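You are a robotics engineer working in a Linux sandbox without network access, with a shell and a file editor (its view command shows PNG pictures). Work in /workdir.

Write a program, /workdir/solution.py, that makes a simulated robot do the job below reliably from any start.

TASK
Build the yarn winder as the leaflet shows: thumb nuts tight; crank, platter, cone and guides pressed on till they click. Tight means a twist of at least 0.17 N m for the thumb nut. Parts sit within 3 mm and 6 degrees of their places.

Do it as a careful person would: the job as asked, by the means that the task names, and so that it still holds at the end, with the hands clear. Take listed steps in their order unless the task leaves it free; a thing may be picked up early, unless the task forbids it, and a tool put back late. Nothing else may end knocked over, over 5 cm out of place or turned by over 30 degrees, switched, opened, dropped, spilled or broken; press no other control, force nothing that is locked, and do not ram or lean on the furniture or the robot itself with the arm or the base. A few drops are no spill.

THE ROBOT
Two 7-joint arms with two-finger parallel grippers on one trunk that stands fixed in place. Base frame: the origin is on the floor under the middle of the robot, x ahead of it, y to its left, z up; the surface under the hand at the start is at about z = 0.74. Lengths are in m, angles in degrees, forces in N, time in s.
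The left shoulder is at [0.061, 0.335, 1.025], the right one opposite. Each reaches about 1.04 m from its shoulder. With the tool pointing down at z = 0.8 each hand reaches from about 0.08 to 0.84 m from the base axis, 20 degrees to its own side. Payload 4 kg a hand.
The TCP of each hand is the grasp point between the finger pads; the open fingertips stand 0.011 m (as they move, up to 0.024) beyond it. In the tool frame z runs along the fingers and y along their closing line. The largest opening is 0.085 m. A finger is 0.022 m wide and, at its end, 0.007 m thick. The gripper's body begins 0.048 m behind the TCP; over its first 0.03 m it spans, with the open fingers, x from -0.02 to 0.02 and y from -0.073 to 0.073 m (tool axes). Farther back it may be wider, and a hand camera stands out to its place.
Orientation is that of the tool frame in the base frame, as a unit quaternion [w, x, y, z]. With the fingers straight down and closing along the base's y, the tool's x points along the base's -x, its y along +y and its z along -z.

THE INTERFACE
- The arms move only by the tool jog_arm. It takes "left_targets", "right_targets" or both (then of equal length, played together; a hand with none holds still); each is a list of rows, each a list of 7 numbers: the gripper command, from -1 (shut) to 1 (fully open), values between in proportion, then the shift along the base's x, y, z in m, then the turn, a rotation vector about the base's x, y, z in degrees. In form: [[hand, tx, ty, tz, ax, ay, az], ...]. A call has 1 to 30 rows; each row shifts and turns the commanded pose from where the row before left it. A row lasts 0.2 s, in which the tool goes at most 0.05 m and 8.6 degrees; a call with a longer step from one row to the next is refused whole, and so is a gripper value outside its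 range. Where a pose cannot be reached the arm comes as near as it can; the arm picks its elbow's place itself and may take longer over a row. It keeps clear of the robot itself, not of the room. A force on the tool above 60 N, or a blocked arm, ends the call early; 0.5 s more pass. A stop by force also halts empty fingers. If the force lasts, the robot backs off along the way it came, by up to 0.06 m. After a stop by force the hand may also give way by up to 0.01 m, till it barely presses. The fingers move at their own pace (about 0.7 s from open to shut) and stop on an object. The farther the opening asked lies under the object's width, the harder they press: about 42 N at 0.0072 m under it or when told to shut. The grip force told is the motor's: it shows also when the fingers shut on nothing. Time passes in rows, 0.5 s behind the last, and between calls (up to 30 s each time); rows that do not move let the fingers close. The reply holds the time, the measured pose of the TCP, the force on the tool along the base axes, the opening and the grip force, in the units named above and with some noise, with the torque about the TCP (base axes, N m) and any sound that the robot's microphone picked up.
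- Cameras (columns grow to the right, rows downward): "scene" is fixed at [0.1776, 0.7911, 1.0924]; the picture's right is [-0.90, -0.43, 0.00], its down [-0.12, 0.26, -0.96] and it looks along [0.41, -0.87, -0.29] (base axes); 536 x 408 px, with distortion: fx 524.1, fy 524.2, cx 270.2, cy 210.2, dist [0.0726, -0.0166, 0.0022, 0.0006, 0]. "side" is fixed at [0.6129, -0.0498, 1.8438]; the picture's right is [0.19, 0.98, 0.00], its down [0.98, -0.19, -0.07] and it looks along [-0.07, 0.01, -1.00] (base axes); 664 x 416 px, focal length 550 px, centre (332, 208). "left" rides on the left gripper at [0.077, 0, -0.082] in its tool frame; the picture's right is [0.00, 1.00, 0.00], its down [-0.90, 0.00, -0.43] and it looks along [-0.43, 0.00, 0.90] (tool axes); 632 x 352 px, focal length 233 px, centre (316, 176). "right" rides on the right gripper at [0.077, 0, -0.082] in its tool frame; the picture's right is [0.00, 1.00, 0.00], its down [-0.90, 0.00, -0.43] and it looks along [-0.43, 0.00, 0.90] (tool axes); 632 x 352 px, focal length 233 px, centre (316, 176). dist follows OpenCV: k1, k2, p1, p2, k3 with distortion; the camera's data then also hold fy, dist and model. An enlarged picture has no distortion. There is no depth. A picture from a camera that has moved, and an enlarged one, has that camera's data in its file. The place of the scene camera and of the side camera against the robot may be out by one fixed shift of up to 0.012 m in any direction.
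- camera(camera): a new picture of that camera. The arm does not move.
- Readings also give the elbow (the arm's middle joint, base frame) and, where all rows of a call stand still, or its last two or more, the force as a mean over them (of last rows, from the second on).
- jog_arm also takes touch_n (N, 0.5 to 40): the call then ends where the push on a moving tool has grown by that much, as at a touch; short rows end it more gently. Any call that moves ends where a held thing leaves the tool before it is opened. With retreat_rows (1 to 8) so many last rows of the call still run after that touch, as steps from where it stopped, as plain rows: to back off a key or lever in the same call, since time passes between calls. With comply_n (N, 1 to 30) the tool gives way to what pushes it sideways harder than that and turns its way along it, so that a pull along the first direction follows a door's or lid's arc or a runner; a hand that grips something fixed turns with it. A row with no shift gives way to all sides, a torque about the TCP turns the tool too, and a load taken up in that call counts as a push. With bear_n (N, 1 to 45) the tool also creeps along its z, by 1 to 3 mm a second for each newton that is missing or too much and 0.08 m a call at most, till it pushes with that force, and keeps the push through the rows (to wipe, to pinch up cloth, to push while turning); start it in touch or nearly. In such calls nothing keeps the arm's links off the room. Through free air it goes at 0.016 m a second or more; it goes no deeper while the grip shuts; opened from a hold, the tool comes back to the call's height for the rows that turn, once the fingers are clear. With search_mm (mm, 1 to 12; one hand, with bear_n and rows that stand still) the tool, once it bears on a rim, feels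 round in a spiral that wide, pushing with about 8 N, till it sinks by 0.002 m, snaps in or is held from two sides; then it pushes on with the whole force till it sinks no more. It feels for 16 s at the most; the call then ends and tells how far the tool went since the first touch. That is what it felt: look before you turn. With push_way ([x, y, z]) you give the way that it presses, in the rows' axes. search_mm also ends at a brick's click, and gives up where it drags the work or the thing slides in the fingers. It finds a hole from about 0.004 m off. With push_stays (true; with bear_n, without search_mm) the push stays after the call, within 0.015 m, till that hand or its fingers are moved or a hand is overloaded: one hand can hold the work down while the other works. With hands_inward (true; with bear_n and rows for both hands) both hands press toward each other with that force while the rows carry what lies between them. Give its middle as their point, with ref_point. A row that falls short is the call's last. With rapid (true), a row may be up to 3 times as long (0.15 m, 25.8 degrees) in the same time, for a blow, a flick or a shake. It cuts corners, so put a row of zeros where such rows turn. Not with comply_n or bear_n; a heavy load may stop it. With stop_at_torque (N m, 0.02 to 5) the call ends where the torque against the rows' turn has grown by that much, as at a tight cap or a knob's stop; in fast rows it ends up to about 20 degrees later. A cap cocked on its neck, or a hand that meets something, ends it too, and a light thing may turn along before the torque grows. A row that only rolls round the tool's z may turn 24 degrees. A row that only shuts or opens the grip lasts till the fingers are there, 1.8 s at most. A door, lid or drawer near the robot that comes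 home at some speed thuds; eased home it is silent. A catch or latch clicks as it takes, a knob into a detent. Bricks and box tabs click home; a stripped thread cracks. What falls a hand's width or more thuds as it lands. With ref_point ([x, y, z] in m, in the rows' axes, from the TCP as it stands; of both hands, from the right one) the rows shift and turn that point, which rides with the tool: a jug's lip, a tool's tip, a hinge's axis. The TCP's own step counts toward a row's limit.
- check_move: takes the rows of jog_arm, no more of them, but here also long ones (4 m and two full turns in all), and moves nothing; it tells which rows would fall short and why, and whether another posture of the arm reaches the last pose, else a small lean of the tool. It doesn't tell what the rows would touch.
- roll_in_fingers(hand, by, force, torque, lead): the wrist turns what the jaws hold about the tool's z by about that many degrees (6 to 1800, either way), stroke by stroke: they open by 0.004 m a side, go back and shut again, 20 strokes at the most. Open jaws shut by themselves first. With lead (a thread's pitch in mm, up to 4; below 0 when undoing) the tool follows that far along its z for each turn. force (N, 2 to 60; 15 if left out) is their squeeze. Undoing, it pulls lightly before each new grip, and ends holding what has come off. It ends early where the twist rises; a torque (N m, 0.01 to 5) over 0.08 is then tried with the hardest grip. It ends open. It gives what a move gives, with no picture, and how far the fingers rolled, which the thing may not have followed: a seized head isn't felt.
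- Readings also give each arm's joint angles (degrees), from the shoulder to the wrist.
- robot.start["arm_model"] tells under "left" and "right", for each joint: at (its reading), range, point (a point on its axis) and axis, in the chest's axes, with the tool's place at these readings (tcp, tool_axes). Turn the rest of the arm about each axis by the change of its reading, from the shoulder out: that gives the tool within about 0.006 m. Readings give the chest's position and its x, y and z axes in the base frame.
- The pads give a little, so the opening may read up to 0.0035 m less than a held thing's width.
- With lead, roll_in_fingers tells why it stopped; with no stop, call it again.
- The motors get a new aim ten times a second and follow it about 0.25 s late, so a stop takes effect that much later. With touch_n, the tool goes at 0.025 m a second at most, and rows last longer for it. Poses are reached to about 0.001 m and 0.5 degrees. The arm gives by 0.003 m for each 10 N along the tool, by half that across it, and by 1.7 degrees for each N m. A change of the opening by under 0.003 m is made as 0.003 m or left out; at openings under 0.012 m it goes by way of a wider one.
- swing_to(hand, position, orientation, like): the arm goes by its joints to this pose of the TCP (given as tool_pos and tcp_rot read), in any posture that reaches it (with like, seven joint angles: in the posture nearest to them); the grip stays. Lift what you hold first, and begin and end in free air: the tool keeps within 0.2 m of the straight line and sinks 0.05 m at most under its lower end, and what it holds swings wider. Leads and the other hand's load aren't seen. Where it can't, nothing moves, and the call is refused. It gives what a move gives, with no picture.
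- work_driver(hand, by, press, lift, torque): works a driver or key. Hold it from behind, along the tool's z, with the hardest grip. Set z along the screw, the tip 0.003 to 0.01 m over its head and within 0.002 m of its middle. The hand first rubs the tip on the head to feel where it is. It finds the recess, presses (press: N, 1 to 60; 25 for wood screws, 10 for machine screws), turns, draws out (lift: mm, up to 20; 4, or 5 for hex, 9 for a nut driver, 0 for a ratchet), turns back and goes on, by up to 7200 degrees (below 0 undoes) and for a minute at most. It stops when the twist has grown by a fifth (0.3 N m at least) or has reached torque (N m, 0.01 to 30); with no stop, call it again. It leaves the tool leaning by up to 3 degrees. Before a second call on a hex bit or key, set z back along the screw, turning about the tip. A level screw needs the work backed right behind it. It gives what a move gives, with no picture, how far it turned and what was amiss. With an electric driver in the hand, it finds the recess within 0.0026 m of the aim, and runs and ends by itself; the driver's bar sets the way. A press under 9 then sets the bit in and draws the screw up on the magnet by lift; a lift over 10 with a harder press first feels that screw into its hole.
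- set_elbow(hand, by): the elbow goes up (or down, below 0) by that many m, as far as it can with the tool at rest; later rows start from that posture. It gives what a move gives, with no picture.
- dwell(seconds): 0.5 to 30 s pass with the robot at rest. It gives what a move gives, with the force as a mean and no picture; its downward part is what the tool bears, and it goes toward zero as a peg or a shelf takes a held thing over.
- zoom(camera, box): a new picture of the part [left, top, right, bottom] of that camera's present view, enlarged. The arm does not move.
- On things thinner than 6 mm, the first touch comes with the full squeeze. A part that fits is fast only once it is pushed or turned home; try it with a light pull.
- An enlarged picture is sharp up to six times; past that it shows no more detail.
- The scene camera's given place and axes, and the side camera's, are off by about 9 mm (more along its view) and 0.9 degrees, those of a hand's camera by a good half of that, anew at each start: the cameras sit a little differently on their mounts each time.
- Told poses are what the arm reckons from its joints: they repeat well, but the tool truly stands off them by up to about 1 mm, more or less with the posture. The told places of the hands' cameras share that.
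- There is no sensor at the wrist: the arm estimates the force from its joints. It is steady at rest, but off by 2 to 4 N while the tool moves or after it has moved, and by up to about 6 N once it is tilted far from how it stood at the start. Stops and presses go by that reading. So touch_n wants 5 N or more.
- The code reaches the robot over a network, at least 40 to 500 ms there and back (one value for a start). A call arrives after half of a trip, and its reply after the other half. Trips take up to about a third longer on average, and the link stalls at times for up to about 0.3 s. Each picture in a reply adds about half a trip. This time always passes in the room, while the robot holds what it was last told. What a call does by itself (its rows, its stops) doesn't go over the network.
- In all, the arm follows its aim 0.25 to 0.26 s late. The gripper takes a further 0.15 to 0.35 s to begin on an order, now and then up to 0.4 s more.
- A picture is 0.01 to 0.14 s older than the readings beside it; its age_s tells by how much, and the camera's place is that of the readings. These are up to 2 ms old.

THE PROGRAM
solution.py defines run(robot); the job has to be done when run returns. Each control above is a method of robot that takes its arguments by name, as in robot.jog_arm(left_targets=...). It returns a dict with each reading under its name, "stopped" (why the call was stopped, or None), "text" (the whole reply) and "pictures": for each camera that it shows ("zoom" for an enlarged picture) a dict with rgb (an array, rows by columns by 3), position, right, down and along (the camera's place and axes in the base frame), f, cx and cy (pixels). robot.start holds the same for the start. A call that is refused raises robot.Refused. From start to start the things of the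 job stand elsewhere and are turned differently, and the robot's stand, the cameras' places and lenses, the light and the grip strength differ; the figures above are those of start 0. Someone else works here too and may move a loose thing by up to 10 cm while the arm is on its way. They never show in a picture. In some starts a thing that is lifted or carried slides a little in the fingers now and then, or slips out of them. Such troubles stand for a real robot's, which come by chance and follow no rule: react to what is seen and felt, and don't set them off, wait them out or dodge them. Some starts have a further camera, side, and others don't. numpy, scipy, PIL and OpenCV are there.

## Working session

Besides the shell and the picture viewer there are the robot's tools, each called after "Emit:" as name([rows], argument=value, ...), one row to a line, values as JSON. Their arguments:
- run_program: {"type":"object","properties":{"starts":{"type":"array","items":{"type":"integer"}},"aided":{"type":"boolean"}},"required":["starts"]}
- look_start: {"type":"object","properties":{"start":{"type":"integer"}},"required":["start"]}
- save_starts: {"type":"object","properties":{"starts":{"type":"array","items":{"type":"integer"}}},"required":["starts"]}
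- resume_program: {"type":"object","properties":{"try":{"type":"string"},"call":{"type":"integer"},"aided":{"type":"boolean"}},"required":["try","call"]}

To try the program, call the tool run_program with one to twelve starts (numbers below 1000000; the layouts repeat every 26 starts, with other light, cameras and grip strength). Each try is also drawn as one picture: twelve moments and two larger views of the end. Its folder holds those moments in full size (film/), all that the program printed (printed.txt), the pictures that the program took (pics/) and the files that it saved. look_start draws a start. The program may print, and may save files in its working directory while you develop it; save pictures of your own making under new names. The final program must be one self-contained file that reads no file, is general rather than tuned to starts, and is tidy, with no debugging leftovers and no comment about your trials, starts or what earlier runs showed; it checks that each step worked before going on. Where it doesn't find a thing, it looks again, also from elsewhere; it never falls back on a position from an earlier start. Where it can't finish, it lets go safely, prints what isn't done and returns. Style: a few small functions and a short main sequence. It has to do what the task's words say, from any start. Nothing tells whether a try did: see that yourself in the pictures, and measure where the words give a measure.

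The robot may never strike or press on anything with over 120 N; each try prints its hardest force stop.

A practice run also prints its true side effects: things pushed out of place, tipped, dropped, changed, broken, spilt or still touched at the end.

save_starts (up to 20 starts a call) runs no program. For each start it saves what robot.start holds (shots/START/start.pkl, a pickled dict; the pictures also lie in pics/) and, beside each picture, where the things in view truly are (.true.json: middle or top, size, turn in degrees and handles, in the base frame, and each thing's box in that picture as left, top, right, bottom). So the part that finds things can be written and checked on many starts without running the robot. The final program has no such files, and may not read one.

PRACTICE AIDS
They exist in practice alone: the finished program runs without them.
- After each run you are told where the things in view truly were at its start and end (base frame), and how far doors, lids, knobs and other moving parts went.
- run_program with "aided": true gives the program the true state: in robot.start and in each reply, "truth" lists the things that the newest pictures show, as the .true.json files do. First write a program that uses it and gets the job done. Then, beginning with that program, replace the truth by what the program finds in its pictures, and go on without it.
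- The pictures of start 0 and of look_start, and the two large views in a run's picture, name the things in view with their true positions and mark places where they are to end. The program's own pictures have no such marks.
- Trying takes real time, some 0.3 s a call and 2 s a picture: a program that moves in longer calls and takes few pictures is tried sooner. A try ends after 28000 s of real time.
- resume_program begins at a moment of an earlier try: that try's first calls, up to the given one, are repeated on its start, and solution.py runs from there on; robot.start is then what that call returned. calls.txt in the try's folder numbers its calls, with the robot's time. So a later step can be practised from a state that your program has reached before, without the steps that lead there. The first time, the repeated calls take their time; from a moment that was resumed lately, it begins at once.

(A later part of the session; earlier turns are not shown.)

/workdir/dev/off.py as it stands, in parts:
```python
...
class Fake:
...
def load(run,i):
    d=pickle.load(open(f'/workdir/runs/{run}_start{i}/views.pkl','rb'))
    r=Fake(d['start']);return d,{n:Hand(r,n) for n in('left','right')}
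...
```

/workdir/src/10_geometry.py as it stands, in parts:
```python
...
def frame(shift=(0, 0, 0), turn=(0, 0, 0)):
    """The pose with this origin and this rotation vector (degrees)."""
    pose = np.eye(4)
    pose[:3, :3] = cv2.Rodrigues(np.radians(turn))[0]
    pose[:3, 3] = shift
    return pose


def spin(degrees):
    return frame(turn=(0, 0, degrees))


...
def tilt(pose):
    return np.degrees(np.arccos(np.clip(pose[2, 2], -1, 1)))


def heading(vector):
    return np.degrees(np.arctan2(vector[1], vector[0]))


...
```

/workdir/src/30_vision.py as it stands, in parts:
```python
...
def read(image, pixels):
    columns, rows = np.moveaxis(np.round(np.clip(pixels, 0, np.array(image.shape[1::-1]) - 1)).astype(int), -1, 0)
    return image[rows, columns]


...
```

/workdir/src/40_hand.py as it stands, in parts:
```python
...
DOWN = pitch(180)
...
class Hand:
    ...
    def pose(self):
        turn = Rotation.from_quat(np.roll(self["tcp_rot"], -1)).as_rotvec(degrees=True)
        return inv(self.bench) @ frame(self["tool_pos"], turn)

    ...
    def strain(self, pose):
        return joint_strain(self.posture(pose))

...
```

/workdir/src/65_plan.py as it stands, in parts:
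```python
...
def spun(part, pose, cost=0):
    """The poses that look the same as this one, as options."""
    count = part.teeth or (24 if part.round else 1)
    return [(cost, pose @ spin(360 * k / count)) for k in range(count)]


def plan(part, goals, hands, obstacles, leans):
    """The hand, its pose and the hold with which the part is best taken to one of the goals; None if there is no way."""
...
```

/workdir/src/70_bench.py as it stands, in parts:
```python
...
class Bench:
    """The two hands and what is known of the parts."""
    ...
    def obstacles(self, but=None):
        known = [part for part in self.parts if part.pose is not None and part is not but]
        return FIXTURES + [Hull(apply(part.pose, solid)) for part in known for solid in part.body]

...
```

```bash
cd /workdir && cat src/30_vision.py src/40_hand.py
```

```text
# ---------------------------------------------------------------- seeing

class View:
    """A picture from a hand's camera, placed and balanced with what is known of that camera."""

    def __init__(self, picture, hand, opening, masked=True):
        self.picture, self.hand, self.opening = picture, hand, opening
        self.told = inv(hand.bench) @ camera_pose(picture)
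        self.pose = self.told @ hand.mount
        self.tool = self.told @ inv(hand.camera)
        self.f, self.centre = picture["f"], np.array([picture["cx"], picture["cy"]]) - 0.5
        self.rgb = cv2.GaussianBlur(picture["rgb"] * hand.gain.astype(np.float32), (0, 0), 0.7)
        self.hsv = cv2.cvtColor(self.rgb, cv2.COLOR_RGB2HSV)
        self.size = np.array(self.rgb.shape[1::-1])
        self.fingers = self.silhouette(fingers(opening) * masked, self.tool)
        self.fingers = cv2.dilate(self.fingers, np.ones((int(self.f / 100) * 2 + 1,) * 2))
        self.masks = {}

    def renewed(self, masked=True):
        return View(self.picture, self.hand, self.opening, masked)

    def project(self, points):
        local = apply(inv(self.pose), points)
        return self.f * local[..., :2] / np.maximum(local[..., 2:], 0.01) + self.centre

    def at_height(self, pixel, z):
        ray = self.pose[:3, :3] @ np.append((pixel - self.centre) / self.f, 1)
        return self.pose[:3, 3] + ray * (z - self.pose[2, 3]) / ray[2]

    def scale(self, point):
        """Pixels a metre at this point."""
        return self.f / max(apply(inv(self.pose), point)[2], 0.01)

    def shows(self, pixels):
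        """Which pixels are inside the picture and not behind the fingers."""
        inside = ((pixels > 3) & (pixels < self.size - 4)).all(-1)
        return inside & (read(self.fingers, pixels) == 0)

    def silhouette(self, solids, pose):
        image = np.zeros(self.size[::-1], np.uint8)
        for solid in solids:
            pixels = np.clip(self.project(apply(pose, solid)), -1e4, 1e4)
            cv2.fillConvexPoly(image, cv2.convexHull(np.round(16 * pixels).astype(np.int32)), 1, shift=4)
        return image

    def mask(self, *colours):
        if colours not in self.masks:
            h, s, v = cv2.split(self.hsv)
            found = [((h - h0) % 360 <= h1 - h0) & (s >= s0) & (s <= s1) & (v >= v0) & (v <= v1)
                     for h0, h1, s0, s1, v0, v1 in colours]
            self.masks[colours] = (np.any(found, 0) & (self.fingers == 0)).astype(np.float32)
        return self.masks[colours]


def camera_pose(picture):
    axes = np.column_stack([picture[axis] for axis in ("right", "down", "along")])
    return frame(picture["position"], Rotation.from_matrix(axes).as_rotvec(degrees=True))


def read(image, pixels):
    columns, rows = np.moveaxis(np.round(np.clip(pixels, 0, np.array(image.shape[1::-1]) - 1)).astype(int), -1, 0)
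    return image[rows, columns]


def rim(view, solid):
    """Points round a convex solid's silhouette, and the outward normals there in the picture."""
    pixels = view.project(solid)
    first = cv2.convexHull(pixels.astype(np.float32), returnPoints=False)[:, 0]
    second = np.roll(first, -1)
    sides = pixels[second] - pixels[first]
    lengths = norm(sides, axis=1) + 1e-9
    ends = np.cumsum(lengths)
    along = np.linspace(0, ends[-1], int(np.clip(ends[-1] / 3, 8, 300)), endpoint=False)
    k = np.searchsorted(ends, along, side="right")
    share = ((ends[k] - along) / lengths[k])[:, None]
    return share * solid[first[k]] + (1 - share) * solid[second[k]], sides[k, ::-1] * (1, -1) / lengths[k, None]


def outline(view, part, pose, fine=True):
    """The visible points of a part's outline and holes, with normals that point out of its material."""
    solids = part.detail if fine else part.body
    points, normals = map(np.vstack, zip(*[rim(view, apply(pose, solid)) for solid in solids]))
    outer = read(view.silhouette(solids + part.flanks, pose), view.project(points) + 1.6 * normals) == 0
    points, normals = points[outer], normals[outer]
    if fine and apply(inv(pose), view.pose[:3, 3])[2] > 0.04:
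        for sign, circle in [(-1, hole) for hole in part.holes] + [(1, ridge) for ridge in part.ridges]:
            more_points, more_normals = rim(view, apply(pose, circle))
            points, normals = np.vstack([points, more_points]), np.vstack([normals, sign * more_normals])
    shown = view.shows(view.project(points))
    return points[shown], normals[shown]


def edges(view, part, points, normals, reach):
    """The pixel within reach (m) of each outline point where the part's edge is, and how clear that edge is."""
    reach = max(reach * view.scale(points.mean(0)), 1.5)
    step = max(reach / 10, 0.5)
    n, pad = int(reach / step), 4
    offsets = step * np.arange(-n - pad, n + pad + 1)
    pixels = view.project(points)
    x, y = np.float32(pixels[:, None] + normals[:, None] * offsets[:, None]).transpose(2, 0, 1)
    colour, own = (cv2.remap(image, x, y, cv2.INTER_LINEAR, borderMode=cv2.BORDER_REPLICATE)
                   for image in (view.rgb, view.mask(*part.colours)))
    change = norm(np.gradient(colour, axis=1), axis=2) * 2
    span = np.arange(pad, pad + 2 * n + 1)
    ending = np.mean([own[:, span - k] - own[:, span + k] for k in range(1, pad + 1)], 0)
    clarity = change[:, span] / (change[:, span] + 25) * (0.3 + np.clip(ending, -0.2, 0.7))
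    best = np.argmax(clarity * np.exp(-0.5 * (offsets[span] / reach) ** 2), 1)
    index = np.arange(len(best))
    before, peak, after = (change[index, span[best] + k] for k in (-1, 0, 1))
    shift = offsets[span[best]] + step * np.clip(0.5 * (after - before) / np.maximum(2 * peak - before - after, 1e-3), -1, 1)
    found = pixels + normals * shift[:, None]
    return found, np.minimum(clarity[index, best] / 0.25, 1) * view.shows(found)


def refine(part, pose, views, reaches=(3, 2, 1.5, 1, 1), slack=(20, 30), fine=True):
    """Move a pose till the part's outline lies on the edges in the views. Slack is its doubt in mm and degrees."""
    guess, middle = pose, frame(part.middle)
    doubt = np.concatenate([np.broadcast_to(slack[0], 3) * MM, np.radians(np.broadcast_to(slack[1], 3))])
    for reach in MM * np.array(reaches):
        centred = pose @ middle
        rows = [np.diag(1 / doubt)]
        wanted = [np.concatenate([(guess @ middle - centred)[:3, 3], np.radians(turn_between(pose, guess))]) / doubt]
        for view in views:
            points, normals = outline(view, part, pose, fine)
            if len(points) < 8:
                continue
            found, weights = edges(view, part, points, normals, reach)
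            pixels, scale = view.project(points), view.scale(centred[:3, 3])
            miss = ((found - pixels) * normals).sum(1)
            slope = np.column_stack([normals, -((pixels - view.centre) * normals).sum(1) / view.f]) @ view.pose[:3, :3].T
            slope *= view.f / apply(inv(view.pose), points)[:, 2:]
            weights = np.sqrt(weights / (1 + (miss / max(reach * scale / 3, 0.6)) ** 2)) / 2
            rows.append(np.hstack([slope, np.cross(points - centred[:3, 3], slope)]) * weights[:, None])
            wanted.append(miss * weights)
        change = np.linalg.lstsq(np.vstack(rows), np.concatenate(wanted), rcond=None)[0]
        pose = nudged(centred, change[:3], np.degrees(change[3:])) @ inv(middle)
    return pose


def agreement(part, pose, views, fine=True):
    """The share of the part's visible outline that the views bear out; 0 if they hardly show it."""
    hits = []
    for view in views:
        points, normals = outline(view, part, pose, fine)
        if len(points) >= 8:
            found, weights = edges(view, part, points, normals, 1.5 * MM)
            near = norm(found - view.project(points), axis=1) < max(0.6 * MM * view.scale(points.mean(0)), 1.1)
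            hits.extend(np.minimum(2 * weights, 1) * near)
    return np.sum(hits) / max(len(hits), 30)

# ---------------------------------------------------------------- the arms

DOWN = pitch(180)
FULL_OPENING = 85
BASE_GUESS = (0.6, 0, 0.766)  # where the first look goes: ahead on the table
UPPER_ARM, FOREARM, WRIST_TO_TCP = 0.4208, 0.3143, 0.309


def fingertip(opening):
    """How far the fingertips stand beyond the TCP (mm); they swing back as they open."""
    return np.sqrt(57 ** 2 - (opening / 2 - 5.5) ** 2) - 33


def fingers(opening):
    """The pads and links of both fingers, in the tool's axes."""
    y, z = opening / 2, fingertip(opening)
    pad = [(y, z), (y + 7, z), (y + 13, z - 8), (y + 14, z - 38), (y, z - 38)]
    link = [(y, z - 37), (y + 28, z - 46), (y + 32, z - 56), (62 + y / 5, -80), (min(y, 14), -80), (min(y, 18), -58)]
    return [MM * np.array([(x, side * y, z) for x in (-width, width) for y, z in shape])
            for width, shape in ((11, pad), (15, link)) for side in (-1, 1)]


@cache
def hand_skin(opening):
    """Points on the fingers, the palm, the cameras and the wrist."""
    body = [block((-20, 20), (-35, 35), (-100, -48)), block((-53, 0), (-20, 20), (-120, -78)),
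            block((50, 97), (-14, 14), (-115, -80)), block((0, 75), (-46, 46), (-165, -135))]
    wrist = lathe((39, -95), (47, -350))
    solids = zip(fingers(opening) + body + [wrist], [5, 5] + [10] * 6 + [20])
    return np.vstack([skin(solid, spacing * MM) for solid, spacing in solids])


def joint_strain(angles):
    """0 for an easy posture, more toward the joints' limits and a straight wrist, infinite beyond the limits."""
    _, _, _, bend, twist, flex, roll = np.abs(angles)
    excess = np.array([(45 - bend) / 29, (bend - 120) / 20, (twist - 70) / 70, (30 - flex) / 31, (flex - 97) / 15, (roll - 125) / 32])
    return np.inf if excess.max() > 1 else np.sum(np.maximum(excess, 0) ** 2) + (roll / 400) ** 2


class Hand:
    """One arm with its gripper and camera. Its poses are in the bench's axes, which calibration puts on the base."""

    def __init__(self, robot, name):
        self.robot, self.name, self.reading = robot, name, robot.start
        self.side = 1 if name == "left" else -1
        self.signs = np.array([-self.side, 1, self.side, 1, self.side, 1, self.side])
        self.bench = frame(BASE_GUESS)
        self.wide = robot.start["pictures"][name]
        self.camera = inv(self.bench @ self.pose) @ camera_pose(self.wide)
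        self.mount, self.gain = np.eye(4), np.ones(3)  # what calibration adds to the camera's told data
        self.grip = 1.0
        self.load = None  # the part in the fingers, and its pose in the tool's axes
        self.sounds = []

    def __getitem__(self, key):
        return self.reading[f"{self.name}_{key}"]

    @property
    def pose(self):
        turn = Rotation.from_quat(np.roll(self["tcp_rot"], -1)).as_rotvec(degrees=True)
        return inv(self.bench) @ frame(self["tool_pos"], turn)

    @property
    def opening(self):
        return self["opening"] / MM

    @property
    def shoulder(self):
        return inv(self.bench) @ frame((0.06, 0.33 * self.side, 1.025))

    def call(self, control, **arguments):
        try:
            self.reading = getattr(self.robot, control)(**arguments)
        except self.robot.Refused as refusal:
            raise Setback(f"{control} was refused: {refusal}") from None
        return self.reading["stopped"]

    def posture(self, pose):
        """The joint angles for a pose, with the elbow straight up."""
        pose = inv(self.shoulder) @ pose
        wrist = pose[:3, 3] - WRIST_TO_TCP * pose[:3, 2]
        bend = np.arccos(np.clip((wrist @ wrist - UPPER_ARM ** 2 - FOREARM ** 2) / (2 * UPPER_ARM * FOREARM), -1, 1))
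        raised = np.arccos(wrist[2] / norm(wrist)) - np.arctan2(FOREARM * np.sin(bend), UPPER_ARM + FOREARM * np.cos(bend))
        rest = inv(spin(heading(wrist)) @ pitch(np.degrees(raised + bend))) @ pose @ spin(180)
        angles = np.array([heading(wrist), np.degrees(raised), 0, np.degrees(bend),
                           heading(rest[:, 2]), tilt(rest), heading(rest[2] * (-1, 1, 1, 1))])
        return min(angles, wrapped(angles * (1, 1, 1, 1, 1, -1, 1) + (0, 0, 0, 0, 180, 0, 180)), key=joint_strain)

    def pose_at(self, angles):
        a = angles
        elbow = self.shoulder @ spin(a[0]) @ pitch(a[1]) @ frame(UPPER_ARM * UP, a[2] * UP) @ pitch(a[3])
        return elbow @ frame(FOREARM * UP, a[4] * UP) @ pitch(a[5]) @ frame(WRIST_TO_TCP * UP, (a[6] + 180) * UP)

    def strain(self, pose):
        return joint_strain(self.posture(pose))

    def swing(self, goal):
        """Go by the joints to a pose in free air, which also brings the elbow back up."""
        pose = self.bench @ goal
        orientation = np.roll(Rotation.from_matrix(pose[:3, :3]).as_quat(), 1)
        if self.call("swing_to", hand=self.name, position=pose[:3, 3].tolist(), orientation=orientation.tolist(),
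                     like=(self.posture(goal) * self.signs).tolist()):
            raise Setback(f"the {self.name} arm was stopped: {self.reading['stopped']}")

    def jog(self, *path, stride=0.03, pause=0, **options):
        """Move along straight lines through the poses. Returns why the arm stopped early, if it did."""
        rows = []
        for start, end in zip((self.pose,) + path, path):
            shift, turn = self.bench[:3, :3] @ (end - start)[:3, 3], self.bench[:3, :3] @ turn_between(start, end)
            count = int(max(norm(shift) / stride, norm(turn) / 8)) + 1
            rows += [[self.grip, *(shift / count).tolist(), *(turn / count).tolist()]] * count
        rows += [[self.grip] + [0.0] * 6] * pause
        for k in range(0, len(rows), 30):
            if self.call("jog_arm", **{f"{self.name}_targets": rows[k:k + 30]}, **options):
                break
        return self.reading["stopped"]

    def move(self, *path, **options):
        """A jog that is to meet nothing."""
        if self.jog(*path, **options):
            raise Setback(f"the {self.name} arm was stopped: {self.reading['stopped']}")

    def settle(self, goal):
        """Go to a pose close by, and take out what is left of the way."""
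        for _ in range(4):
            if norm((goal - self.pose)[:3, 3]) < 0.3 * MM and norm(turn_between(self.pose, goal)) < 0.2:
                return
            self.move(goal, stride=0.02, pause=1)

    def open_to(self, opening):
        self.grip = float(np.clip(2 * opening / FULL_OPENING - 1, -1, 1))
        self.jog(pause=2)

    def view(self, point=None, radius=None):
        """A picture; with a point, enlarged so that it shows that radius round it."""
        if point is None:
            return View(self.robot.camera(camera=self.name)["pictures"][self.name], self, self.opening)
        size = np.array(self.wide["rgb"].shape[1::-1])
        x, y, z = apply(inv(self.pose @ self.camera @ self.mount), point)
        centre = self.wide["f"] * np.array([x, y]) / z + (self.wide["cx"], self.wide["cy"])
        half = size / 2 * np.clip(2 * self.wide["f"] * radius * norm([x, y, z]) / z ** 2 / size[1], 0.2, 1)
        corner = np.clip(centre - half, 0, size - 2 * half)
        box = np.round([*corner, *(corner + 2 * half)]).astype(int).tolist()
        return View(self.robot.zoom(camera=self.name, box=box)["pictures"]["zoom"], self, self.opening)

    def aimed(self, point, distance, roll, lean):
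        """The pose from which the camera sees a point clear of the fingers. Lean is away from the shoulder."""
        pose = spin(heading(point - self.shoulder[:3, 3])) @ pitch(-lean) @ spin(roll) @ DOWN
        return frame(point - apply(pose @ self.camera, distance * np.array([0, -0.17, 0.985]))) @ pose
```

```bash
cd /workdir && cat src/50_calib.py src/60_search.py src/65_plan.py src/70_bench.py
```

```text
# ---------------------------------------------------------------- calibration

PADS = Part("pads", [BLACK], [block((-9.6, 9.6), (42.45 * side, 50.7 * side), (-27, 10.27)) for side in (-1, 1)],
            flanks=[block((-6, 12), (44 * side, 60 * side), (-40, 2)) for side in (-1, 1)])


def spot_base(view):
    """The base's pose from a bright oblong with a dark surround in a plan of the picture, or None."""
    cell, size = 4 * MM, 260
    plan_pose = frame(view.at_height(view.centre, 0)) @ frame(cell * np.array([-size / 2, -size / 2, 0]))
    cells = np.dstack([*np.indices((size, size)), np.zeros((size, size))])
    plan = read(view.rgb.min(2), view.project(apply(plan_pose, cell * cells))).astype(np.float32)
    across = cell * (cells[:80, :80] - (39.5, 39.5, 0))
    found = []
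    for angle in range(-90, 90, 3):
        beyond = (np.abs(apply(spin(-angle), across))[..., :2] - (0.06, 0.14)).max(2)
        inner, border = beyond < 0, (beyond >= 0) & (beyond < 0.015)
        contrast = cv2.filter2D(plan, -1, np.float32(inner / inner.sum() - border / border.sum()))
        i, j = np.unravel_index(contrast.argmax(), contrast.shape)
        found.append((contrast.max(), angle, plan_pose @ frame(cell * np.array([i - 0.5, j - 0.5, 0])) @ spin(angle)))
    pose = max(found, key=lambda item: item[:2])[2]
    balance(view.hand, [view], pose)
    view = view.renewed()
    pose = refine(BASE, pose, [view], (8, 6, 4, 3, 2, 2))
    holes = np.array([hole.mean(0) for hole in BASE.holes])
    pose = min(pose, pose @ spin(180), key=lambda p: read(view.rgb, view.project(apply(p, holes))).sum())
    return frame(pose[:3, 3]) @ spin(heading(pose[:, 0])) if agreement(BASE, pose, [view]) > 0.6 else None


def balance(hand, views, base_pose=np.eye(4)):
    """Set a camera's white balance by the board beside the base."""
    grid = np.array(list(product(np.linspace(-0.1, 0.1, 21), np.linspace(0.16, 0.3, 8), [BOARD_Z])))
    points = apply(base_pose, np.vstack([grid, grid * (1, -1, 1)]))
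    colours = np.vstack([read(v.picture["rgb"], v.project(points))[v.shows(v.project(points))] for v in views])
    if len(colours) > 20:
        hand.gain = BOARD_RGB / np.maximum(np.median(colours, 0), 1)


def spot_pads(hand, views):
    """Shift a camera's place till the drawn pads cover the dark shapes that stay the same in all its views."""
    view = views[0].renewed(masked=False)
    brightest = cv2.GaussianBlur(np.max([v.hsv[..., 2] for v in views], 0), (0, 0), 1.5)
    points, normals = outline(view, PADS, view.tool)
    shifts = MM * np.array(list(product(np.arange(-12, 12.1, 1.5), repeat=3)))
    pixels = view.project(points - (shifts @ view.pose[:3, :3].T)[:, None])
    contrast = np.log(read(brightest, pixels + 2 * normals) / (read(brightest, pixels - 2 * normals) + 1) + 0.1)
    hand.mount = hand.mount @ frame(shifts[contrast.sum(1).argmax()])


def calibrate(hand, views):
    """Find how the camera sits on its mount, and where the bench is, from the open fingers and the base in several views."""
    balance(hand, views)
    spot_pads(hand, views)
    for reach in (5, 3, 2, 1.5, 1):
        seen = []
        for view in views:
            bare, view = view.renewed(masked=False), view.renewed()
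            own = refine(BASE, np.eye(4), [view], (14, 10, 6, 3), (10, 2)) if reach > 3 else np.eye(4)
            for picture, part, pose in ((view, BASE, own), (bare, PADS, view.tool)):
                points, normals = outline(picture, part, pose)
                if len(points) >= 8:
                    found = edges(picture, part, points, normals, reach * MM * (0.6 if part is PADS else 1))
                    seen.append((view, part, apply(inv(pose), points), normals, *found))

        def changes(x):
            return frame(x[:3] * MM, x[3:6]), frame(x[6:9] * MM, x[9] * UP)

        def misses(x):
            mount, bench = changes(x)
            rows = [0.02 * x]
            for view, part, points, normals, found, weights in seen:
                view.pose = view.told @ hand.mount @ mount
                pixels = view.project(apply(view.tool if part is PADS else bench, points))
                rows.append(((pixels - found) * normals).sum(1) * weights)
            return np.concatenate(rows)

        mount, bench = changes(least_squares(misses, np.zeros(10), loss="soft_l1", f_scale=0.3).x)
        hand.mount, hand.bench = hand.mount @ mount, hand.bench @ bench
    return [view.renewed() for view in views]

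# ---------------------------------------------------------------- finding the parts

LEVEL = (0.05, 0.05, 30)  # the doubt about the turn of a thing that stands flat


def support(point):
    """The height of what lies under a point: base, board or table."""
    for solid in (BASE.corners, BOARD):
        if (point[:2] > solid.min(0)[:2]).all() and (point[:2] < solid.max(0)[:2]).all():
            return solid[:, 2].max()
    return TABLE_Z


def blobs(part, view):
    """The middles of the patches of the part's colour that are about its size and lie in the working area."""
    mask = cv2.morphologyEx(np.uint8(view.mask(*part.patches[0][0])), cv2.MORPH_OPEN, np.ones((3, 3)))
    _, _, stats, middles = cv2.connectedComponentsWithStats(mask)
    size = np.prod(np.sort(np.ptp(part.marks, axis=0))[1:])
    for area, middle in zip(stats[1:, cv2.CC_STAT_AREA], middles[1:]):
        point = view.at_height(middle, 0)
        on_bench = clearance(point[None], [WORKING_AREA]) < 0 < clearance(np.linspace(point, view.pose[:3, 3], 40), [LEAFLET])
        if on_bench and 0.1 < area / view.scale(point) ** 2 / size < 3:
            yield middle


def laid(part, turn, view, pixel):
    """The pose, turned thus, in which the part lies on the bench with its coloured middle at this pixel."""
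    middle = apply(turn, part.marks.mean(0))
    height = middle[2] - apply(turn, part.corners)[:, 2].min() + turn[2, 3]
    point = view.at_height(pixel, BOARD_Z + height)
    return frame(view.at_height(pixel, support(point) + height) - middle) @ turn


def colour_match(part, pose, views):
    """How well the part's colours fill its silhouette, and end at its outline and holes, in the views that show it."""
    scores = []
    for view, (colours, marks) in product(views, part.patches):
        mask, pixels = view.mask(*colours), view.project(apply(pose, marks))
        shown = view.shows(pixels)
        if shown.mean() > 0.6:
            middle = pixels.mean(0)
            hull = cv2.convexHull(np.float32(pixels))[:, 0] - middle
            ring = np.vstack([hull + (np.roll(hull, 1, 0) - hull) * share for share in (0, 0.33, 0.67)])
            ring += ring / (norm(ring, axis=1)[:, None] + 1e-9) * 4 * MM * view.scale(pose[:3, 3])
            holes = sum(read(mask, view.project(apply(pose, hole.mean(0)))) for hole in part.holes)
            inner = middle + 0.9 * (pixels[shown] - middle)
            scores.append(read(mask, inner).mean() - read(mask, middle + ring).mean() - 0.08 * holes)
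    return np.sum(scores) / (len(scores) + 0.3)


def showing(part, pose, views):
    """The five views, at most, that show the part largest."""
    views = [view for view in views if view.shows(view.project(apply(pose, part.marks))).mean() > 0.6]
    return sorted(views, key=lambda view: -view.scale(pose[:3, 3]))[:5]


def likeness(part, pose, views):
    return max(colour_match(part, pose, views), 0) ** 0.5 * agreement(part, pose, showing(part, pose, views))


def fit(part, pose, views, slack=(20, 30)):
    """Refine a rough pose, with a gear's teeth turned to where the views show them."""
    pose = refine(part, pose, views, (10, 7, 5, 4, 3), (slack[0], 0.1 if part.teeth else slack[1]), fine=False)
    if part.teeth:
        turned = [pose @ spin(angle) for angle in np.linspace(-180, 180, 8, endpoint=False) / part.teeth]
        pose = max(turned, key=lambda p: agreement(part, p, views))
    return refine(part, pose, views, slack=slack)


def guesses(part, views, taken):
    """Rough poses at the three likeliest patches: the best few for each way in which the part can lie."""
    spots, patches = list(taken), []
    for view, pixel in ((view, pixel) for view in views for pixel in blobs(part, view)):
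        point = apply(laid(part, part.rests[0], view, pixel), part.marks.mean(0))
        if all(norm((point - spot)[:2]) > 12 * MM for spot in spots):
            spots.append(point)
            found = []
            for rest in part.rests:
                step = 360 if part.round and tilt(rest) % 180 < 1 else 45 if part.round and tilt(rest) < 35 else 12
                poses = [laid(part, spin(angle) @ rest, view, pixel) for angle in range(0, 360, step)]
                scored = [(colour_match(part, pose, views), rest, pose) for pose in poses]
                found += sorted(scored, key=lambda guess: -guess[0])[:4 if step == 45 else 2]
            patches.append((max(score for score, _, _ in found), found))
    for best, found in sorted(patches, key=lambda patch: -patch[0])[:3]:
        yield from ((rest, pose) for score, rest, pose in found if score > max(0.15, best - 0.3))


def search(part, views, taken):
    """The pose that best explains the views, away from the points that other parts have taken; None if none does."""
    best, found = 0.5, None
    for rest, pose in guesses(part, views, taken):
        pose = fit(part, pose, showing(part, pose, views), (20, LEVEL if tilt(rest) < 1 else 30))
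        score = likeness(part, pose, views) - 0.08 * (tilt(rest) > 120) - 0.04 * (rest is not part.rests[0])
        if score > best and all(norm(apply(pose, part.middle) - point) > 15 * MM for point in taken):
            best, found = score, pose
    return found


def apart(part, pose, other):
    """How far two poses of a part lie from each other, at the worst of its ends; a round part's spin doesn't count."""
    ends = np.outer((part.corners[:, 2].min(), part.corners[:, 2].max()), UP) if part.round else part.corners
    return norm(apply(pose, ends) - apply(other, ends), axis=1).max()

# ---------------------------------------------------------------- choosing a hold

STAND_OFF = 0.05  # how far the hand stands back before and after a hold
SPREAD = 16  # by how much (mm) the fingers open wider than what they take


@dataclass
class Hold:
    """A way to take a part: the tool's pose in the part's axes."""
    cost: float
    pose: np.ndarray
    width: float


def backed(tool, distance=STAND_OFF):
    return tool @ frame(-distance * UP)


def holds(part, leans):
    """The holds that pinch a part along one of its grips and touch it nowhere else, the firmest first."""
    found, own = [], [Hull(solid) for solid in part.body]
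    for rank, grip in enumerate(part.grips):
        tip = fingertip(grip.width) * MM
        line = MM * np.array([(*grip.at, z) for z in np.arange(*grip.heights, 0.5)])
        spins = grip.spins or ([0] if part.round else range(0, 360, 20))
        for angle, lean, depth in product(spins, leans, MM * np.array([2, 4, 6, 9, 12, 16])):
            pose = backed(frame(line.mean(0)) @ spin(angle) @ pitch(lean) @ DOWN, tip - depth)
            x, _, z = apply(inv(pose), line).T
            covered = np.sum((np.abs(x) < 10 * MM) & (z < tip - MM) & (z > tip - 36 * MM)) / min(len(line), 44)
            if clearance(apply(pose, hand_skin(grip.width + 5)), own) > 1.5 * MM:
                found.append(Hold(0.6 * rank + (lean / 50) ** 2 + 2 * max(1 - covered, 0), pose, grip.width))
    return sorted(found, key=lambda hold: hold.cost)


def room(tool, width, obstacles):
    """The hand's clearance on its way to a hold of this width, and in it."""
    stages = ((0, width), (0, width + SPREAD), (0.015, width + SPREAD), (0.03, width + SPREAD), (STAND_OFF, FULL_OPENING))
    return min(clearance(apply(backed(tool, back), hand_skin(opening)), obstacles, 8 * MM) for back, opening in stages)


def easiest(hand, options, hold, obstacles, limit=np.inf):
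    """Of pairs of a cost and a part's pose, the one that the hand holds most easily, with its whole cost; under a limit."""
    def effort(pose):
        tool = pose @ hold.pose
        return max(hand.strain(tool), hand.strain(nudged(backed(tool), 0.03 * UP))) + (tilt(tool @ DOWN) / 90) ** 2

    best = (limit, None)
    for cost, pose in sorted(((cost + effort(pose), pose) for cost, pose in options), key=lambda option: option[0]):
        if cost >= best[0]:
            break
        clear = room(pose @ hold.pose, hold.width, obstacles) / MM
        if clear > 2.5 and cost + (8 - clear) / 8 < best[0]:
            best = (cost + (8 - clear) / 8, pose)
    return best


def spun(part, pose, cost=0):
    """The poses that look the same as this one, as options."""
    count = part.teeth or (24 if part.round else 1)
    return [(cost, pose @ spin(360 * k / count)) for k in range(count)]


def plan(part, goals, hands, obstacles, leans):
    """The hand, its pose and the hold with which the part is best taken to one of the goals; None if there is no way."""
    best, found = 12, None
    for hold, hand in product(holds(part, leans), hands):
        limit = best - hold.cost
        if limit > 0:
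            taking, start = easiest(hand, spun(part, part.pose), hold, obstacles, limit)
            putting, goal = easiest(hand, goals, hold, obstacles, limit - taking) if start is not None else (0, None)
            if goal is not None:
                best, found = hold.cost + taking + putting, (hand, start @ hold.pose, hold)
    return found

# ---------------------------------------------------------------- moving about and looking

class Bench:
    """The two hands and what is known of the parts."""

    def __init__(self, robot):
        self.hands = [Hand(robot, name) for name in ("left", "right")]
        self.parts = kit()
        self.working = None  # the hand that is not parked

    def obstacles(self, but=None):
        known = [part for part in self.parts if part.pose is not None and part is not but]
        return FIXTURES + [Hull(apply(part.pose, solid)) for part in known for solid in part.body]

    def travel(self, hand, goal):
        """Rise as far as the way needs, swing over and come down at the goal."""
        if self.working not in (None, hand):
            self.park(self.working)
        self.working = hand
        held, points = None, hand_skin(FULL_OPENING)
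        if hand.load:
            held, points = hand.load[0], np.vstack([points, apply(hand.load[1], hand.load[0].skin)])
        obstacles, here = self.obstacles(but=held), hand.pose
        drift = hand["joint angles"] * hand.signs - hand.posture(here)
        for level in min(here[2, 3], goal[2, 3]) + np.arange(0, 0.3, 0.01):
            start, end = (nudged(pose, max(level - pose[2, 3], 0) * UP) for pose in (here, goal))
            way = np.linspace(hand.posture(start) + drift, hand.posture(end), 25)
            if all(clearance(apply(hand.pose_at(angles), points), obstacles) > 0.02 for angles in way):
                break
        else:
            raise Setback("no clear way was found")
        if level > here[2, 3]:
            hand.move(start)
        hand.swing(end)
        if level > goal[2, 3]:
            hand.move(goal, stride=0.02)

    def park(self, hand):
        self.travel(hand, hand.shoulder @ frame((0.3, 0.16 * hand.side, 0.05)) @ spin(180) @ DOWN)
        self.working = None

    def look(self, hand, point, distance, roll, lean, radius=None):
        self.travel(hand, hand.aimed(np.array(point), distance, roll, lean))
        hand.call("dwell", seconds=0.5)
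        return hand.view(point, radius) if radius else hand.view()

    def find_base(self):
        """Put the bench's axes on the base."""
        for (y, roll), hand in product(((0, 130), (0.15, 230), (-0.15, 180), (0.3, 150), (-0.3, 210)), self.hands):
            pose = spot_base(self.look(hand, (0, y, 0), 0.42, roll, 25))
            if pose is not None:
                for each in self.hands:
                    each.bench = each.bench @ pose
                return
        raise Setback("the winder's base was not found")

    def calibrate(self, hand):
        return calibrate(hand, [self.look(hand, (0, 0, 0), distance, roll, 12)
                                for distance, roll in ((0.3, 110), (0.27, 180), (0.3, 250))])

    def survey(self, hand):
        """Wide views of this hand's half of the bench."""
        stops = ((0.15, 180), (0.33, 180 + 70 * hand.side), (0.42, 180))
        return [self.look(hand, (0.03, y * hand.side, 0), 0.34, roll, 12) for y, roll in stops]

    def locate(self, part, views):
        taken = [apply(other.pose, other.middle) for other in self.parts if other is not part and other.pose is not None]
        part.pose = search(part, views, taken)
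```

```bash
cd /workdir; cat dev/off.py dev/tplan.py dev/collect.py dev/mont.py
```

```text
"""offline helpers"""
import sys,pickle,time,json,glob,os
sys.path.insert(0,'/workdir')
src=''.join(open(f).read() for f in sorted(glob.glob('/workdir/src/*.py')))
exec(compile(src,'src','exec'),globals())
np.set_printoptions(precision=4,suppress=True,linewidth=160)
class Fake:
    def __init__(s,start): s.start=start
def load(run,i):
    d=pickle.load(open(f'/workdir/runs/{run}_start{i}/views.pkl','rb'))
    r=Fake(d['start']);return d,{n:Hand(r,n) for n in('left','right')}
def truth(i):
    out={}
    for f in glob.glob(f'/workdir/shots/{i%26}/**/*.true.json',recursive=True):
        t=json.load(open(f));t=t if isinstance(t,list) else t.get('things',t)
        for o in t: out[(o['name'],tuple(o['centre']))]=o
    return list(out.values())
def tbase(i):
    c=[o for o in truth(i) if o['name']=='winder base'][0]['centre'];return frame((c[0],c[1],0.766))
def save(img,name='/tmp/a.png'): cv2.imwrite(name,np.clip(img,0,255).astype(np.uint8)[...,::-1])
def mont(imgs,cols):
    imgs=list(imgs)+[np.zeros_like(imgs[0])]*(-len(imgs)%cols)
    return np.vstack([np.hstack(imgs[k:k+cols]) for k in range(0,len(imgs),cols)])
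def draw(v,items,s=1,fine=True):
    img=cv2.resize(np.clip(v.rgb,0,255).astype(np.uint8),None,fx=s,fy=s,interpolation=cv2.INTER_CUBIC)
    for part,pose in items:
        p,n=outline(v,part,pose,fine)
        for u in v.project(p): cv2.circle(img,tuple(int(k) for k in np.round((u+.5)*s-.5)),0,(0,255,0),-1)
    return img
def calibrated(run,i):
    d,H=load(run,i);V=[]
    for n,h in H.items():
        h.bench=nudged(tbase(i),(0.004,-0.004,0.002))
        V+=calibrate(h,[View(d[n+'cal'][k],h,85) for k in (1,2,3)]);V+=[View(p,h,85) for p in d[n+'sur']]
    return H,V
def close(run,i):
    d=pickle.load(open(f'/workdir/runs/{run}_start{i}/views.pkl','rb'))
    H={n:Hand(Fake(d['start']),n) for n in('left','right')}
    for n,h in H.items(): h.bench,h.mount,h.gain=d['cal'][n]
    V={k:[View(p,H[n],85) for n,p in d[k]] for k in d if k in d['poses'] or k=='survey'}
    return d,H,V
exec(open('/workdir/dev/off.py').read())
for a in sys.argv[1:]:
    run,i=a.split(':');i=int(i)
    d=pickle.load(open(f'/workdir/runs/{run}_start{i}/views.pkl','rb'))
    b=Bench(Fake(d['start']));T=truth(i)
    for h in b.hands: h.bench,h.mount,h.gain=d['cal'][h.name]
    for p in b.parts: p.pose=d['poses'][p.name]
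    msg=[]
    for part in b.parts:
        if part.pose is None: msg.append(f'{part.name} NONE');continue
        c=apply(tbase(i)@part.pose,part.middle);o=min([o for o in T if o['name'] in part.name],key=lambda o:norm(c-o['centre']));e=norm(c-o['centre'])*1e3
        if e>3 or abs(tilt(part.pose)-o['tilt'])>6: msg.append(f"{part.name} off {e:.1f} tilt {tilt(part.pose):.0f}/{o['tilt']}")
    print(a,'bench',[((h.bench-tbase(i))[:3,3]*1e3).round(1).tolist() for h in b.hands],msg)


import pickle, time
def run(robot):
    b=Bench(robot);out={}
    b.park(b.hands[1]);b.find_base();V=[]
    for h in b.hands:
        V+=b.calibrate(h)+b.survey(h)
    out['start']=robot.start
    out['cal']={h.name:(h.bench,h.mount,h.gain) for h in b.hands}
    out['survey']=[(v.hand.name,v.picture) for v in V]
    for p in b.parts: b.locate(p,V)
    out['poses']={p.name:p.pose for p in b.parts}
    pickle.dump(out,open('views.pkl','wb'))
import sys,cv2,numpy as np,os
# usage: mont.py cols scale files...
cols=int(sys.argv[1]); sc=float(sys.argv[2]); fs=sys.argv[3:]
ims=[]
for f in fs:
    im=cv2.imread(f if f.endswith(('.png','.jpg')) else f+'.png')
    im=cv2.resize(im,None,fx=sc,fy=sc,interpolation=cv2.INTER_AREA if sc<1 else cv2.INTER_CUBIC)
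    cv2.putText(im,os.path.basename(f).replace('.png','')[:28],(3,14),0,0.5,(0,255,0),1)
    ims.append(im)
H=max(i.shape[0] for i in ims);W=max(i.shape[1] for i in ims)
ims=[np.pad(i,((0,H-i.shape[0]),(0,W-i.shape[1]),(0,0))) for i in ims]
while len(ims)%cols: ims.append(ims[0]*0)
cv2.imwrite('/tmp/a.png',np.vstack([np.hstack(ims[k:k+cols]) for k in range(0,len(ims),cols)]))
```

View /workdir/start0/pics/000_side.png

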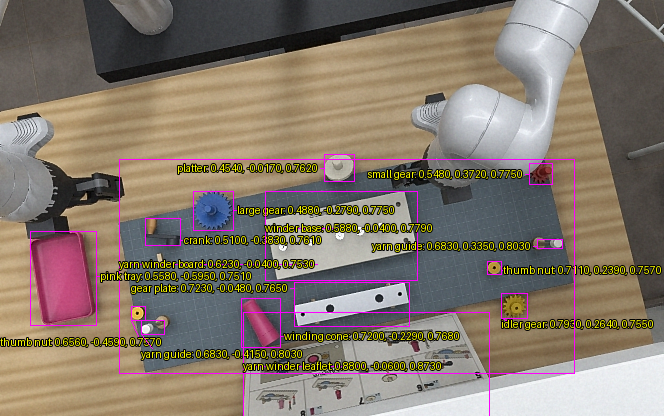

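```bash
cd /workdir && ls pics shots | head -60; ls runs/008_start1 runs/008_start1/film; cat runs/008_start1/calls.txt | head -20; python3 - <<'E'
import json,glob
for f in glob.glob('/workdir/shots/0/**/*side*.true.json',recursive=True):
    t=json.load(open(f))
    t=t if isinstance(t,list) else t.get('things',t)
    for o in t: print(o)
E
```

```text
pics:

shots:
0
1
10
11
12
13
14
15
16
17
18
19
2
20
21
22
23
24
25
3
4
5
6
7
8
9
runs/008_start1:
calls.txt
film
film.png
pics
printed.txt
solution.py
views.pkl

runs/008_start1/film:
00_0s.png
01_8s.png
02_19s.png
03_26s.png
04_32s.png
05_44s.png
06_50s.png
07_66s.png
08_72s.png
09_79s.png
10_91s.png
11_93s.png
1 8.2 s swing_to
2 13.7 s swing_to
3 14.9 s dwell
4 15.2 s camera
5 18.2 s swing_to
6 19.5 s dwell
7 19.7 s camera
8 24.4 s swing_to
9 25.7 s dwell
10 26.0 s camera
11 30.6 s swing_to
12 31.9 s dwell
13 32.2 s camera
14 37.5 s swing_to
15 38.8 s dwell
16 39.1 s camera
17 43.6 s swing_to
18 45.0 s dwell
19 45.3 s camera
20 49.9 s swing_to
{'name': 'large gear', 'centre': [0.488, -0.279, 0.775], 'size': [0.077, 0.077, 0.05], 'yaw': 167.0, 'tilt': 0, 'foot_top_z': [0.75, 0.8], 'box': [193, 191, 233, 230]}
{'name': 'idler gear', 'centre': [0.793, 0.264, 0.755], 'size': [0.046, 0.047, 0.02], 'yaw': 179.0, 'tilt': 14, 'foot_top_z': [0.739, 0.77], 'box': [501, 293, 527, 318]}
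{'name': 'small gear', 'centre': [0.548, 0.372, 0.775], 'size': [0.041, 0.041, 0.05], 'yaw': 164.0, 'tilt': 0, 'foot_top_z': [0.75, 0.8], 'box': [529, 163, 552, 184]}
{'name': 'gear plate', 'centre': [0.723, -0.048, 0.765], 'size': [0.22, 0.04, 0.006], 'yaw': -90.0, 'tilt': 0, 'foot_top_z': [0.762, 0.768], 'box': [294, 282, 409, 326]}
{'name': 'thumb nut', 'centre': [0.711, 0.239, 0.757], 'size': [0.025, 0.025, 0.014], 'yaw': -179.0, 'tilt': 0, 'foot_top_z': [0.75, 0.764], 'box': [487, 261, 501, 274]}
{'name': 'yarn guide', 'centre': [0.683, 0.335, 0.803], 'size': [0.016, 0.016, 0.107], 'yaw': -90.0, 'tilt': 0, 'foot_top_z': [0.75, 0.857], 'box': [537, 239, 562, 248]}
{'name': 'thumb nut', 'centre': [0.656, -0.459, 0.757], 'size': [0.025, 0.025, 0.014], 'yaw': 46.0, 'tilt': 0, 'foot_top_z': [0.75, 0.764], 'box': [131, 306, 145, 320]}
{'name': 'yarn guide', 'centre': [0.683, -0.415, 0.803], 'size': [0.016, 0.016, 0.107], 'yaw': -90.0, 'tilt': 0, 'foot_top_z': [0.75, 0.857], 'box': [141, 320, 164, 334]}
{'name': 'crank', 'centre': [0.51, -0.383, 0.761], 'size': [0.067, 0.024, 0.05], 'yaw': -105.0, 'tilt': 90, 'foot_top_z': [0.747, 0.775], 'box': [145, 218, 180, 245]}
{'name': 'platter', 'centre': [0.454, -0.017, 0.762], 'size': [0.06, 0.06, 0.038], 'yaw': 41.0, 'tilt': 29, 'foot_top_z': [0.726, 0.798], 'box': [324, 154, 354, 181]}
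{'name': 'winding cone', 'centre': [0.72, -0.229, 0.768], 'size': [0.038, 0.038, 0.09], 'yaw': -159.0, 'tilt': 93, 'foot_top_z': [0.746, 0.789], 'box': [241, 298, 280, 347]}
{'name': 'winder base', 'centre': [0.588, -0.04, 0.779], 'size': [0.28, 0.12, 0.058], 'yaw': -90.0, 'tilt': 0, 'foot_top_z': [0.75, 0.808], 'box': [265, 191, 417, 280]}
{'name': 'yarn winder board', 'centre': [0.623, -0.04, 0.753], 'size': [0.86, 0.3, 0.026], 'yaw': -90.0, 'tilt': 0, 'foot_top_z': [0.74, 0.766], 'box': [119, 159, 574, 373]}
{'name': 'pink tray', 'centre': [0.558, -0.595, 0.751], 'size': [0.17, 0.1, 0.022], 'yaw': 0.0, 'tilt': 0, 'foot_top_z': [0.74, 0.762], 'box': [30, 231, 96, 325]}
{'name': 'yarn winder leaflet', 'centre': [0.88, -0.06, 0.873], 'size': [0.42, 0.193, 0.265], 'yaw': -89.0, 'tilt': 0, 'foot_top_z': [0.74, 1.005], 'box': [243, 312, 489, 416]}
```

```bash
cd /workdir && cat > dev/tplan.py <<'E'
exec(open('/workdir/dev/off.py').read())
def bench(run,i):
    d=pickle.load(open(f'/workdir/runs/{run}_start{i}/views.pkl','rb'))
    b=Bench(Fake(d['start']))
    for h in b.hands: h.bench,h.mount,h.gain=d['cal'][h.name]
    for p in b.parts: p.pose=d['poses'][p.name]
    return b
ALL=[('007',0),('008',1),('007',2)]+[('008',i) for i in range(3,12)]+[('007',12),('008',13),('008',14),('007',15)]
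if __name__=='__main__':
  for run,i in [a for a in ALL if str(a[1]) in sys.argv[1:]]:
    b=bench(run,i);print('start',i,b.hands[0].bench[:3,3],round(heading(b.hands[0].bench[:,0])))
    for part in b.parts:
        t=time.time()
        leans=[0] if 'nut' in part.name else range(-90,91,10) if part.round else range(0,91,10)
        if part.name=='gear plate': goals=[(0,part.seat),(0,part.seat@spin(180)@frame((0,0.013,0)))][:1]
        elif part.name=='crank': goals=[(abs(a)/200,part.seat@spin(a)) for a in range(-165,181,15)]
        else: goals=spun(part,part.seat)
        r=plan(part,goals,b.hands,b.obstacles(part),leans)
        s=f'  {part.name:16s} {np.round(part.pose[:3,3]*1e3)} tilt {tilt(part.pose):.0f} '
        if r: h,tool,hold=r;s+=f'{h.name} tooltilt {tilt(tool@DOWN):.0f} lean {tilt(hold.pose@DOWN):.0f} w {hold.width} cost {hold.cost:.2f} strain {h.strain(tool):.2f}'
        else: s+='NONE'
        print(s,f'{time.time()-t:.1f}s',flush=True)
        part.pose=part.seat
E
export OMP_NUM_THREADS=1; (python3 dev/tplan.py 0 1 2 > /tmp/p1.txt &  python3 dev/tplan.py 3 4 5 > /tmp/p2.txt; wait); cat /tmp/p1.txt /tmp/p2.txt
```

```text
start 0 [ 0.5873 -0.0404  0.7655] 0
  idler gear       [202. 303. -22.] tilt 23 NONE 4.8s
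  small gear       [-41. 412. -17.] tilt 3 left tooltilt 3 lean 0 w 14 cost 0.00 strain 0.00 0.6s
  large gear       [-100. -239.  -16.] tilt 1 right tooltilt 1 lean 0 w 14 cost 0.00 strain 0.00 0.2s
  gear plate       [136.  -8.  -4.] tilt 8 right tooltilt 31 lean 30 w 40 cost 1.03 strain 0.36 0.8s
  left thumb nut   [117. 278.  -5.] tilt 104 NONE 0.2s
  right thumb nut  [  70. -419.  -14.] tilt 8 right tooltilt 8 lean 0 w 24 cost 0.80 strain 0.01 0.7s
  crank            [ -46. -330.  -10.] tilt 78 right tooltilt 19 lean 60 w 19.2 cost 2.77 strain 0.61 4.1s
  platter          [-124.   26.  -19.] tilt 29 left tooltilt 29 lean 0 w 18 cost 0.33 strain 0.00 0.4s
  winding cone     [ 174. -172.    4.] tilt 93 right tooltilt 63 lean 30 w 32 cost 0.45 strain 0.00 5.6s
  far yarn guide   [  95. -376.  -16.] tilt 1 right tooltilt 10 lean 10 w 16 cost 0.04 strain 0.00 0.4s
  near yarn guide  [ 95. 374. -15.] tilt 1 left tooltilt 1 lean 0 w 16 cost 0.00 strain 0.00 0.1s
start 1 [ 0.5879 -0.0899  0.7658] 0
  idler gear       [138. 199. -15.] tilt 0 left tooltilt 0 lean 0 w 21 cost 0.82 strain 0.16 1.8s
  small gear       [-81. 199. -16.] tilt 0 right tooltilt 0 lean 0 w 14 cost 0.00 strain 0.00 0.2s
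  large gear       [ -90. -209.  -16.] tilt 0 right tooltilt 0 lean 0 w 14 cost 0.00 strain 0.00 0.2s
  gear plate       [135.  -8.  -4.] tilt 0 right tooltilt 10 lean 10 w 40 cost 0.04 strain 0.05 0.2s
  left thumb nut   [ 15. 264. -15.] tilt 0 left tooltilt 0 lean 0 w 24 cost 0.80 strain 0.00 0.4s
  right thumb nut  [  56. -330.  -16.] tilt 0 right tooltilt 0 lean 0 w 24 cost 0.80 strain 0.00 0.7s
  crank            [  -2. -322.   -4.] tilt 92 right tooltilt 8 lean 90 w 19.2 cost 3.84 strain 0.06 6.3s
  platter          [-131.   98.  -26.] tilt 0 right tooltilt 0 lean 0 w 18 cost 0.33 strain 0.00 0.1s
  winding cone     [ 109. -222.    4.] tilt 93 right tooltilt 28 lean 70 w 32 cost 2.73 strain 0.01 17.2s
  far yarn guide   [  95. -376.  -16.] tilt 0 right tooltilt 10 lean 10 w 16 cost 0.04 strain 0.00 0.3s
  near yarn guide  [ 95. 375. -16.] tilt 0 left tooltilt 0 lean 0 w 16 cost 0.00 strain 0.00 0.1s
start 2 [0.5891 0.1106 0.7661] 0
  idler gear       [  9. 295.  -3.] tilt 170 NONE 2.2s
  small gear       [-102.  248.  -16.] tilt 0 left tooltilt 0 lean 0 w 14 cost 0.00 strain 0.00 0.1s
  large gear       [ -15. -204.  -17.] tilt 1 right tooltilt 1 lean 0 w 14 cost 0.00 strain 0.00 0.2s
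start 3 [0.5887 0.0592 0.7657] 0
  idler gear       [167. 311. -16.] tilt 0 left tooltilt 0 lean 0 w 21 cost 0.82 strain 0.11 3.1s
  small gear       [-102.  -22.  -17.] tilt 0 left tooltilt 0 lean 0 w 14 cost 0.00 strain 0.00 0.8s
  large gear       [-112. -220.  -17.] tilt 0 left tooltilt 0 lean 0 w 14 cost 0.00 strain 0.00 0.3s
  gear plate       [135.  -8.  -5.] tilt 0 left tooltilt 10 lean 10 w 40 cost 0.04 strain 0.16 0.8s
  left thumb nut   [ 51. 312. -16.] tilt 0 left tooltilt 0 lean 0 w 24 cost 0.80 strain 0.00 1.0s
  right thumb nut  [  33. -367.  -16.] tilt 0 right tooltilt 0 lean 0 w 24 cost 0.80 strain 0.00 0.7s
  crank            [ -51. -403.   -7.] tilt 90 right tooltilt 21 lean 70 w 19.2 cost 3.16 strain 0.00 3.9s
  platter          [-128.  147.  -25.] tilt 0 left tooltilt 0 lean 0 w 18 cost 0.33 strain 0.00 0.3s
  winding cone     [ 144. -177.    4.] tilt 93 left tooltilt 63 lean 30 w 32 cost 0.68 strain 0.14 13.6s
  far yarn guide   [  95. -375.  -16.] tilt 0 right tooltilt 20 lean 20 w 16 cost 0.16 strain 0.00 0.6s
  near yarn guide  [ 95. 375. -16.] tilt 0 left tooltilt 0 lean 0 w 16 cost 0.00 strain 0.00 0.2s
start 4 [ 0.6379 -0.0398  0.7655] 0
  idler gear       [  7. 421. -12.] tilt 0 left tooltilt 0 lean 0 w 21 cost 0.82 strain 0.00 1.3s
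  small gear       [-39. 242. -16.] tilt 0 left tooltilt 0 lean 0 w 14 cost 0.00 strain 0.00 0.2s
  large gear       [-115. -265.  -16.] tilt 16 left tooltilt 21 lean 10 w 14 cost 0.04 strain 0.00 0.5s
  gear plate       [135.  -8.  -5.] tilt 0 right tooltilt 30 lean 30 w 40 cost 0.36 strain 0.73 0.5s
  left thumb nut   [ 35. 286. -15.] tilt 0 left tooltilt 0 lean 0 w 24 cost 0.80 strain 0.00 0.5s
  right thumb nut  [  20. -316.  -16.] tilt 0 right tooltilt 0 lean 0 w 24 cost 0.40 strain 0.03 0.7s
  crank            [  33. -354.   -4.] tilt 91 NONE 3.9s
  platter          [-73. 330. -15.] tilt 0 left tooltilt 0 lean 0 w 18 cost 0.33 strain 0.00 0.1s
  winding cone     [ 149. -231.    4.] tilt 92 left tooltilt 62 lean 30 w 32 cost 0.45 strain 0.60 12.6s
  far yarn guide   [  95. -375.  -16.] tilt 0 right tooltilt 20 lean 20 w 16 cost 0.16 strain 0.00 0.5s
  near yarn guide  [ 96. 375. -16.] tilt 0 left tooltilt 10 lean 10 w 16 cost 0.04 strain 0.00 0.3s
start 5 [0.5874 0.0097 0.7664] 0
  idler gear       [ 40. 450. -23.] tilt 14 left tooltilt 14 lean 0 w 21 cost 0.82 strain 0.00 0.9s
  small gear       [-37. 269. -18.] tilt 0 left tooltilt 0 lean 0 w 14 cost 0.00 strain 0.00 0.2s
  large gear       [ -95. -225.  -18.] tilt 0 right tooltilt 0 lean 0 w 14 cost 0.00 strain 0.00 0.2s
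  gear plate       [135.  -8.  -4.] tilt 0 left tooltilt 20 lean 20 w 40 cost 0.16 strain 0.12 0.4s
  left thumb nut   [ 134. -250.  -16.] tilt 0 right tooltilt 0 lean 0 w 24 cost 0.80 strain 0.01 0.5s
  right thumb nut  [125. 262. -17.] tilt 0 left tooltilt 0 lean 0 w 24 cost 0.80 strain 0.00 0.4s
  crank            [ -57. -283.   -4.] tilt 91 NONE 2.7s
  platter          [-112.  261.  -17.] tilt 0 left tooltilt 0 lean 0 w 18 cost 0.33 strain 0.00 0.1s
  winding cone     [ 139. -203.    4.] tilt 93 right tooltilt 44 lean 50 w 36 cost 1.69 strain 0.14 39.3s
  far yarn guide   [  95. -375.  -16.] tilt 0 right tooltilt 10 lean 10 w 16 cost 0.04 strain 0.00 0.3s
  near yarn guide  [ 95. 375. -17.] tilt 0 left tooltilt 0 lean 0 w 16 cost 0.00 strain 0.00 0.1sTraceback (most recent call last):
  File "/workdir/dev/tplan.py", line 18, in <module>
    r=plan(part,goals,b.hands,b.obstacles(part),leans)
  File "src", line 806, in plan
  File "src", line 797, in spun
ValueError: matmul: Input operand 0 does not have enough dimensions (has 0, gufunc core with signature (n?,k),(k,m?)->(n?,m?) requires 1)
```

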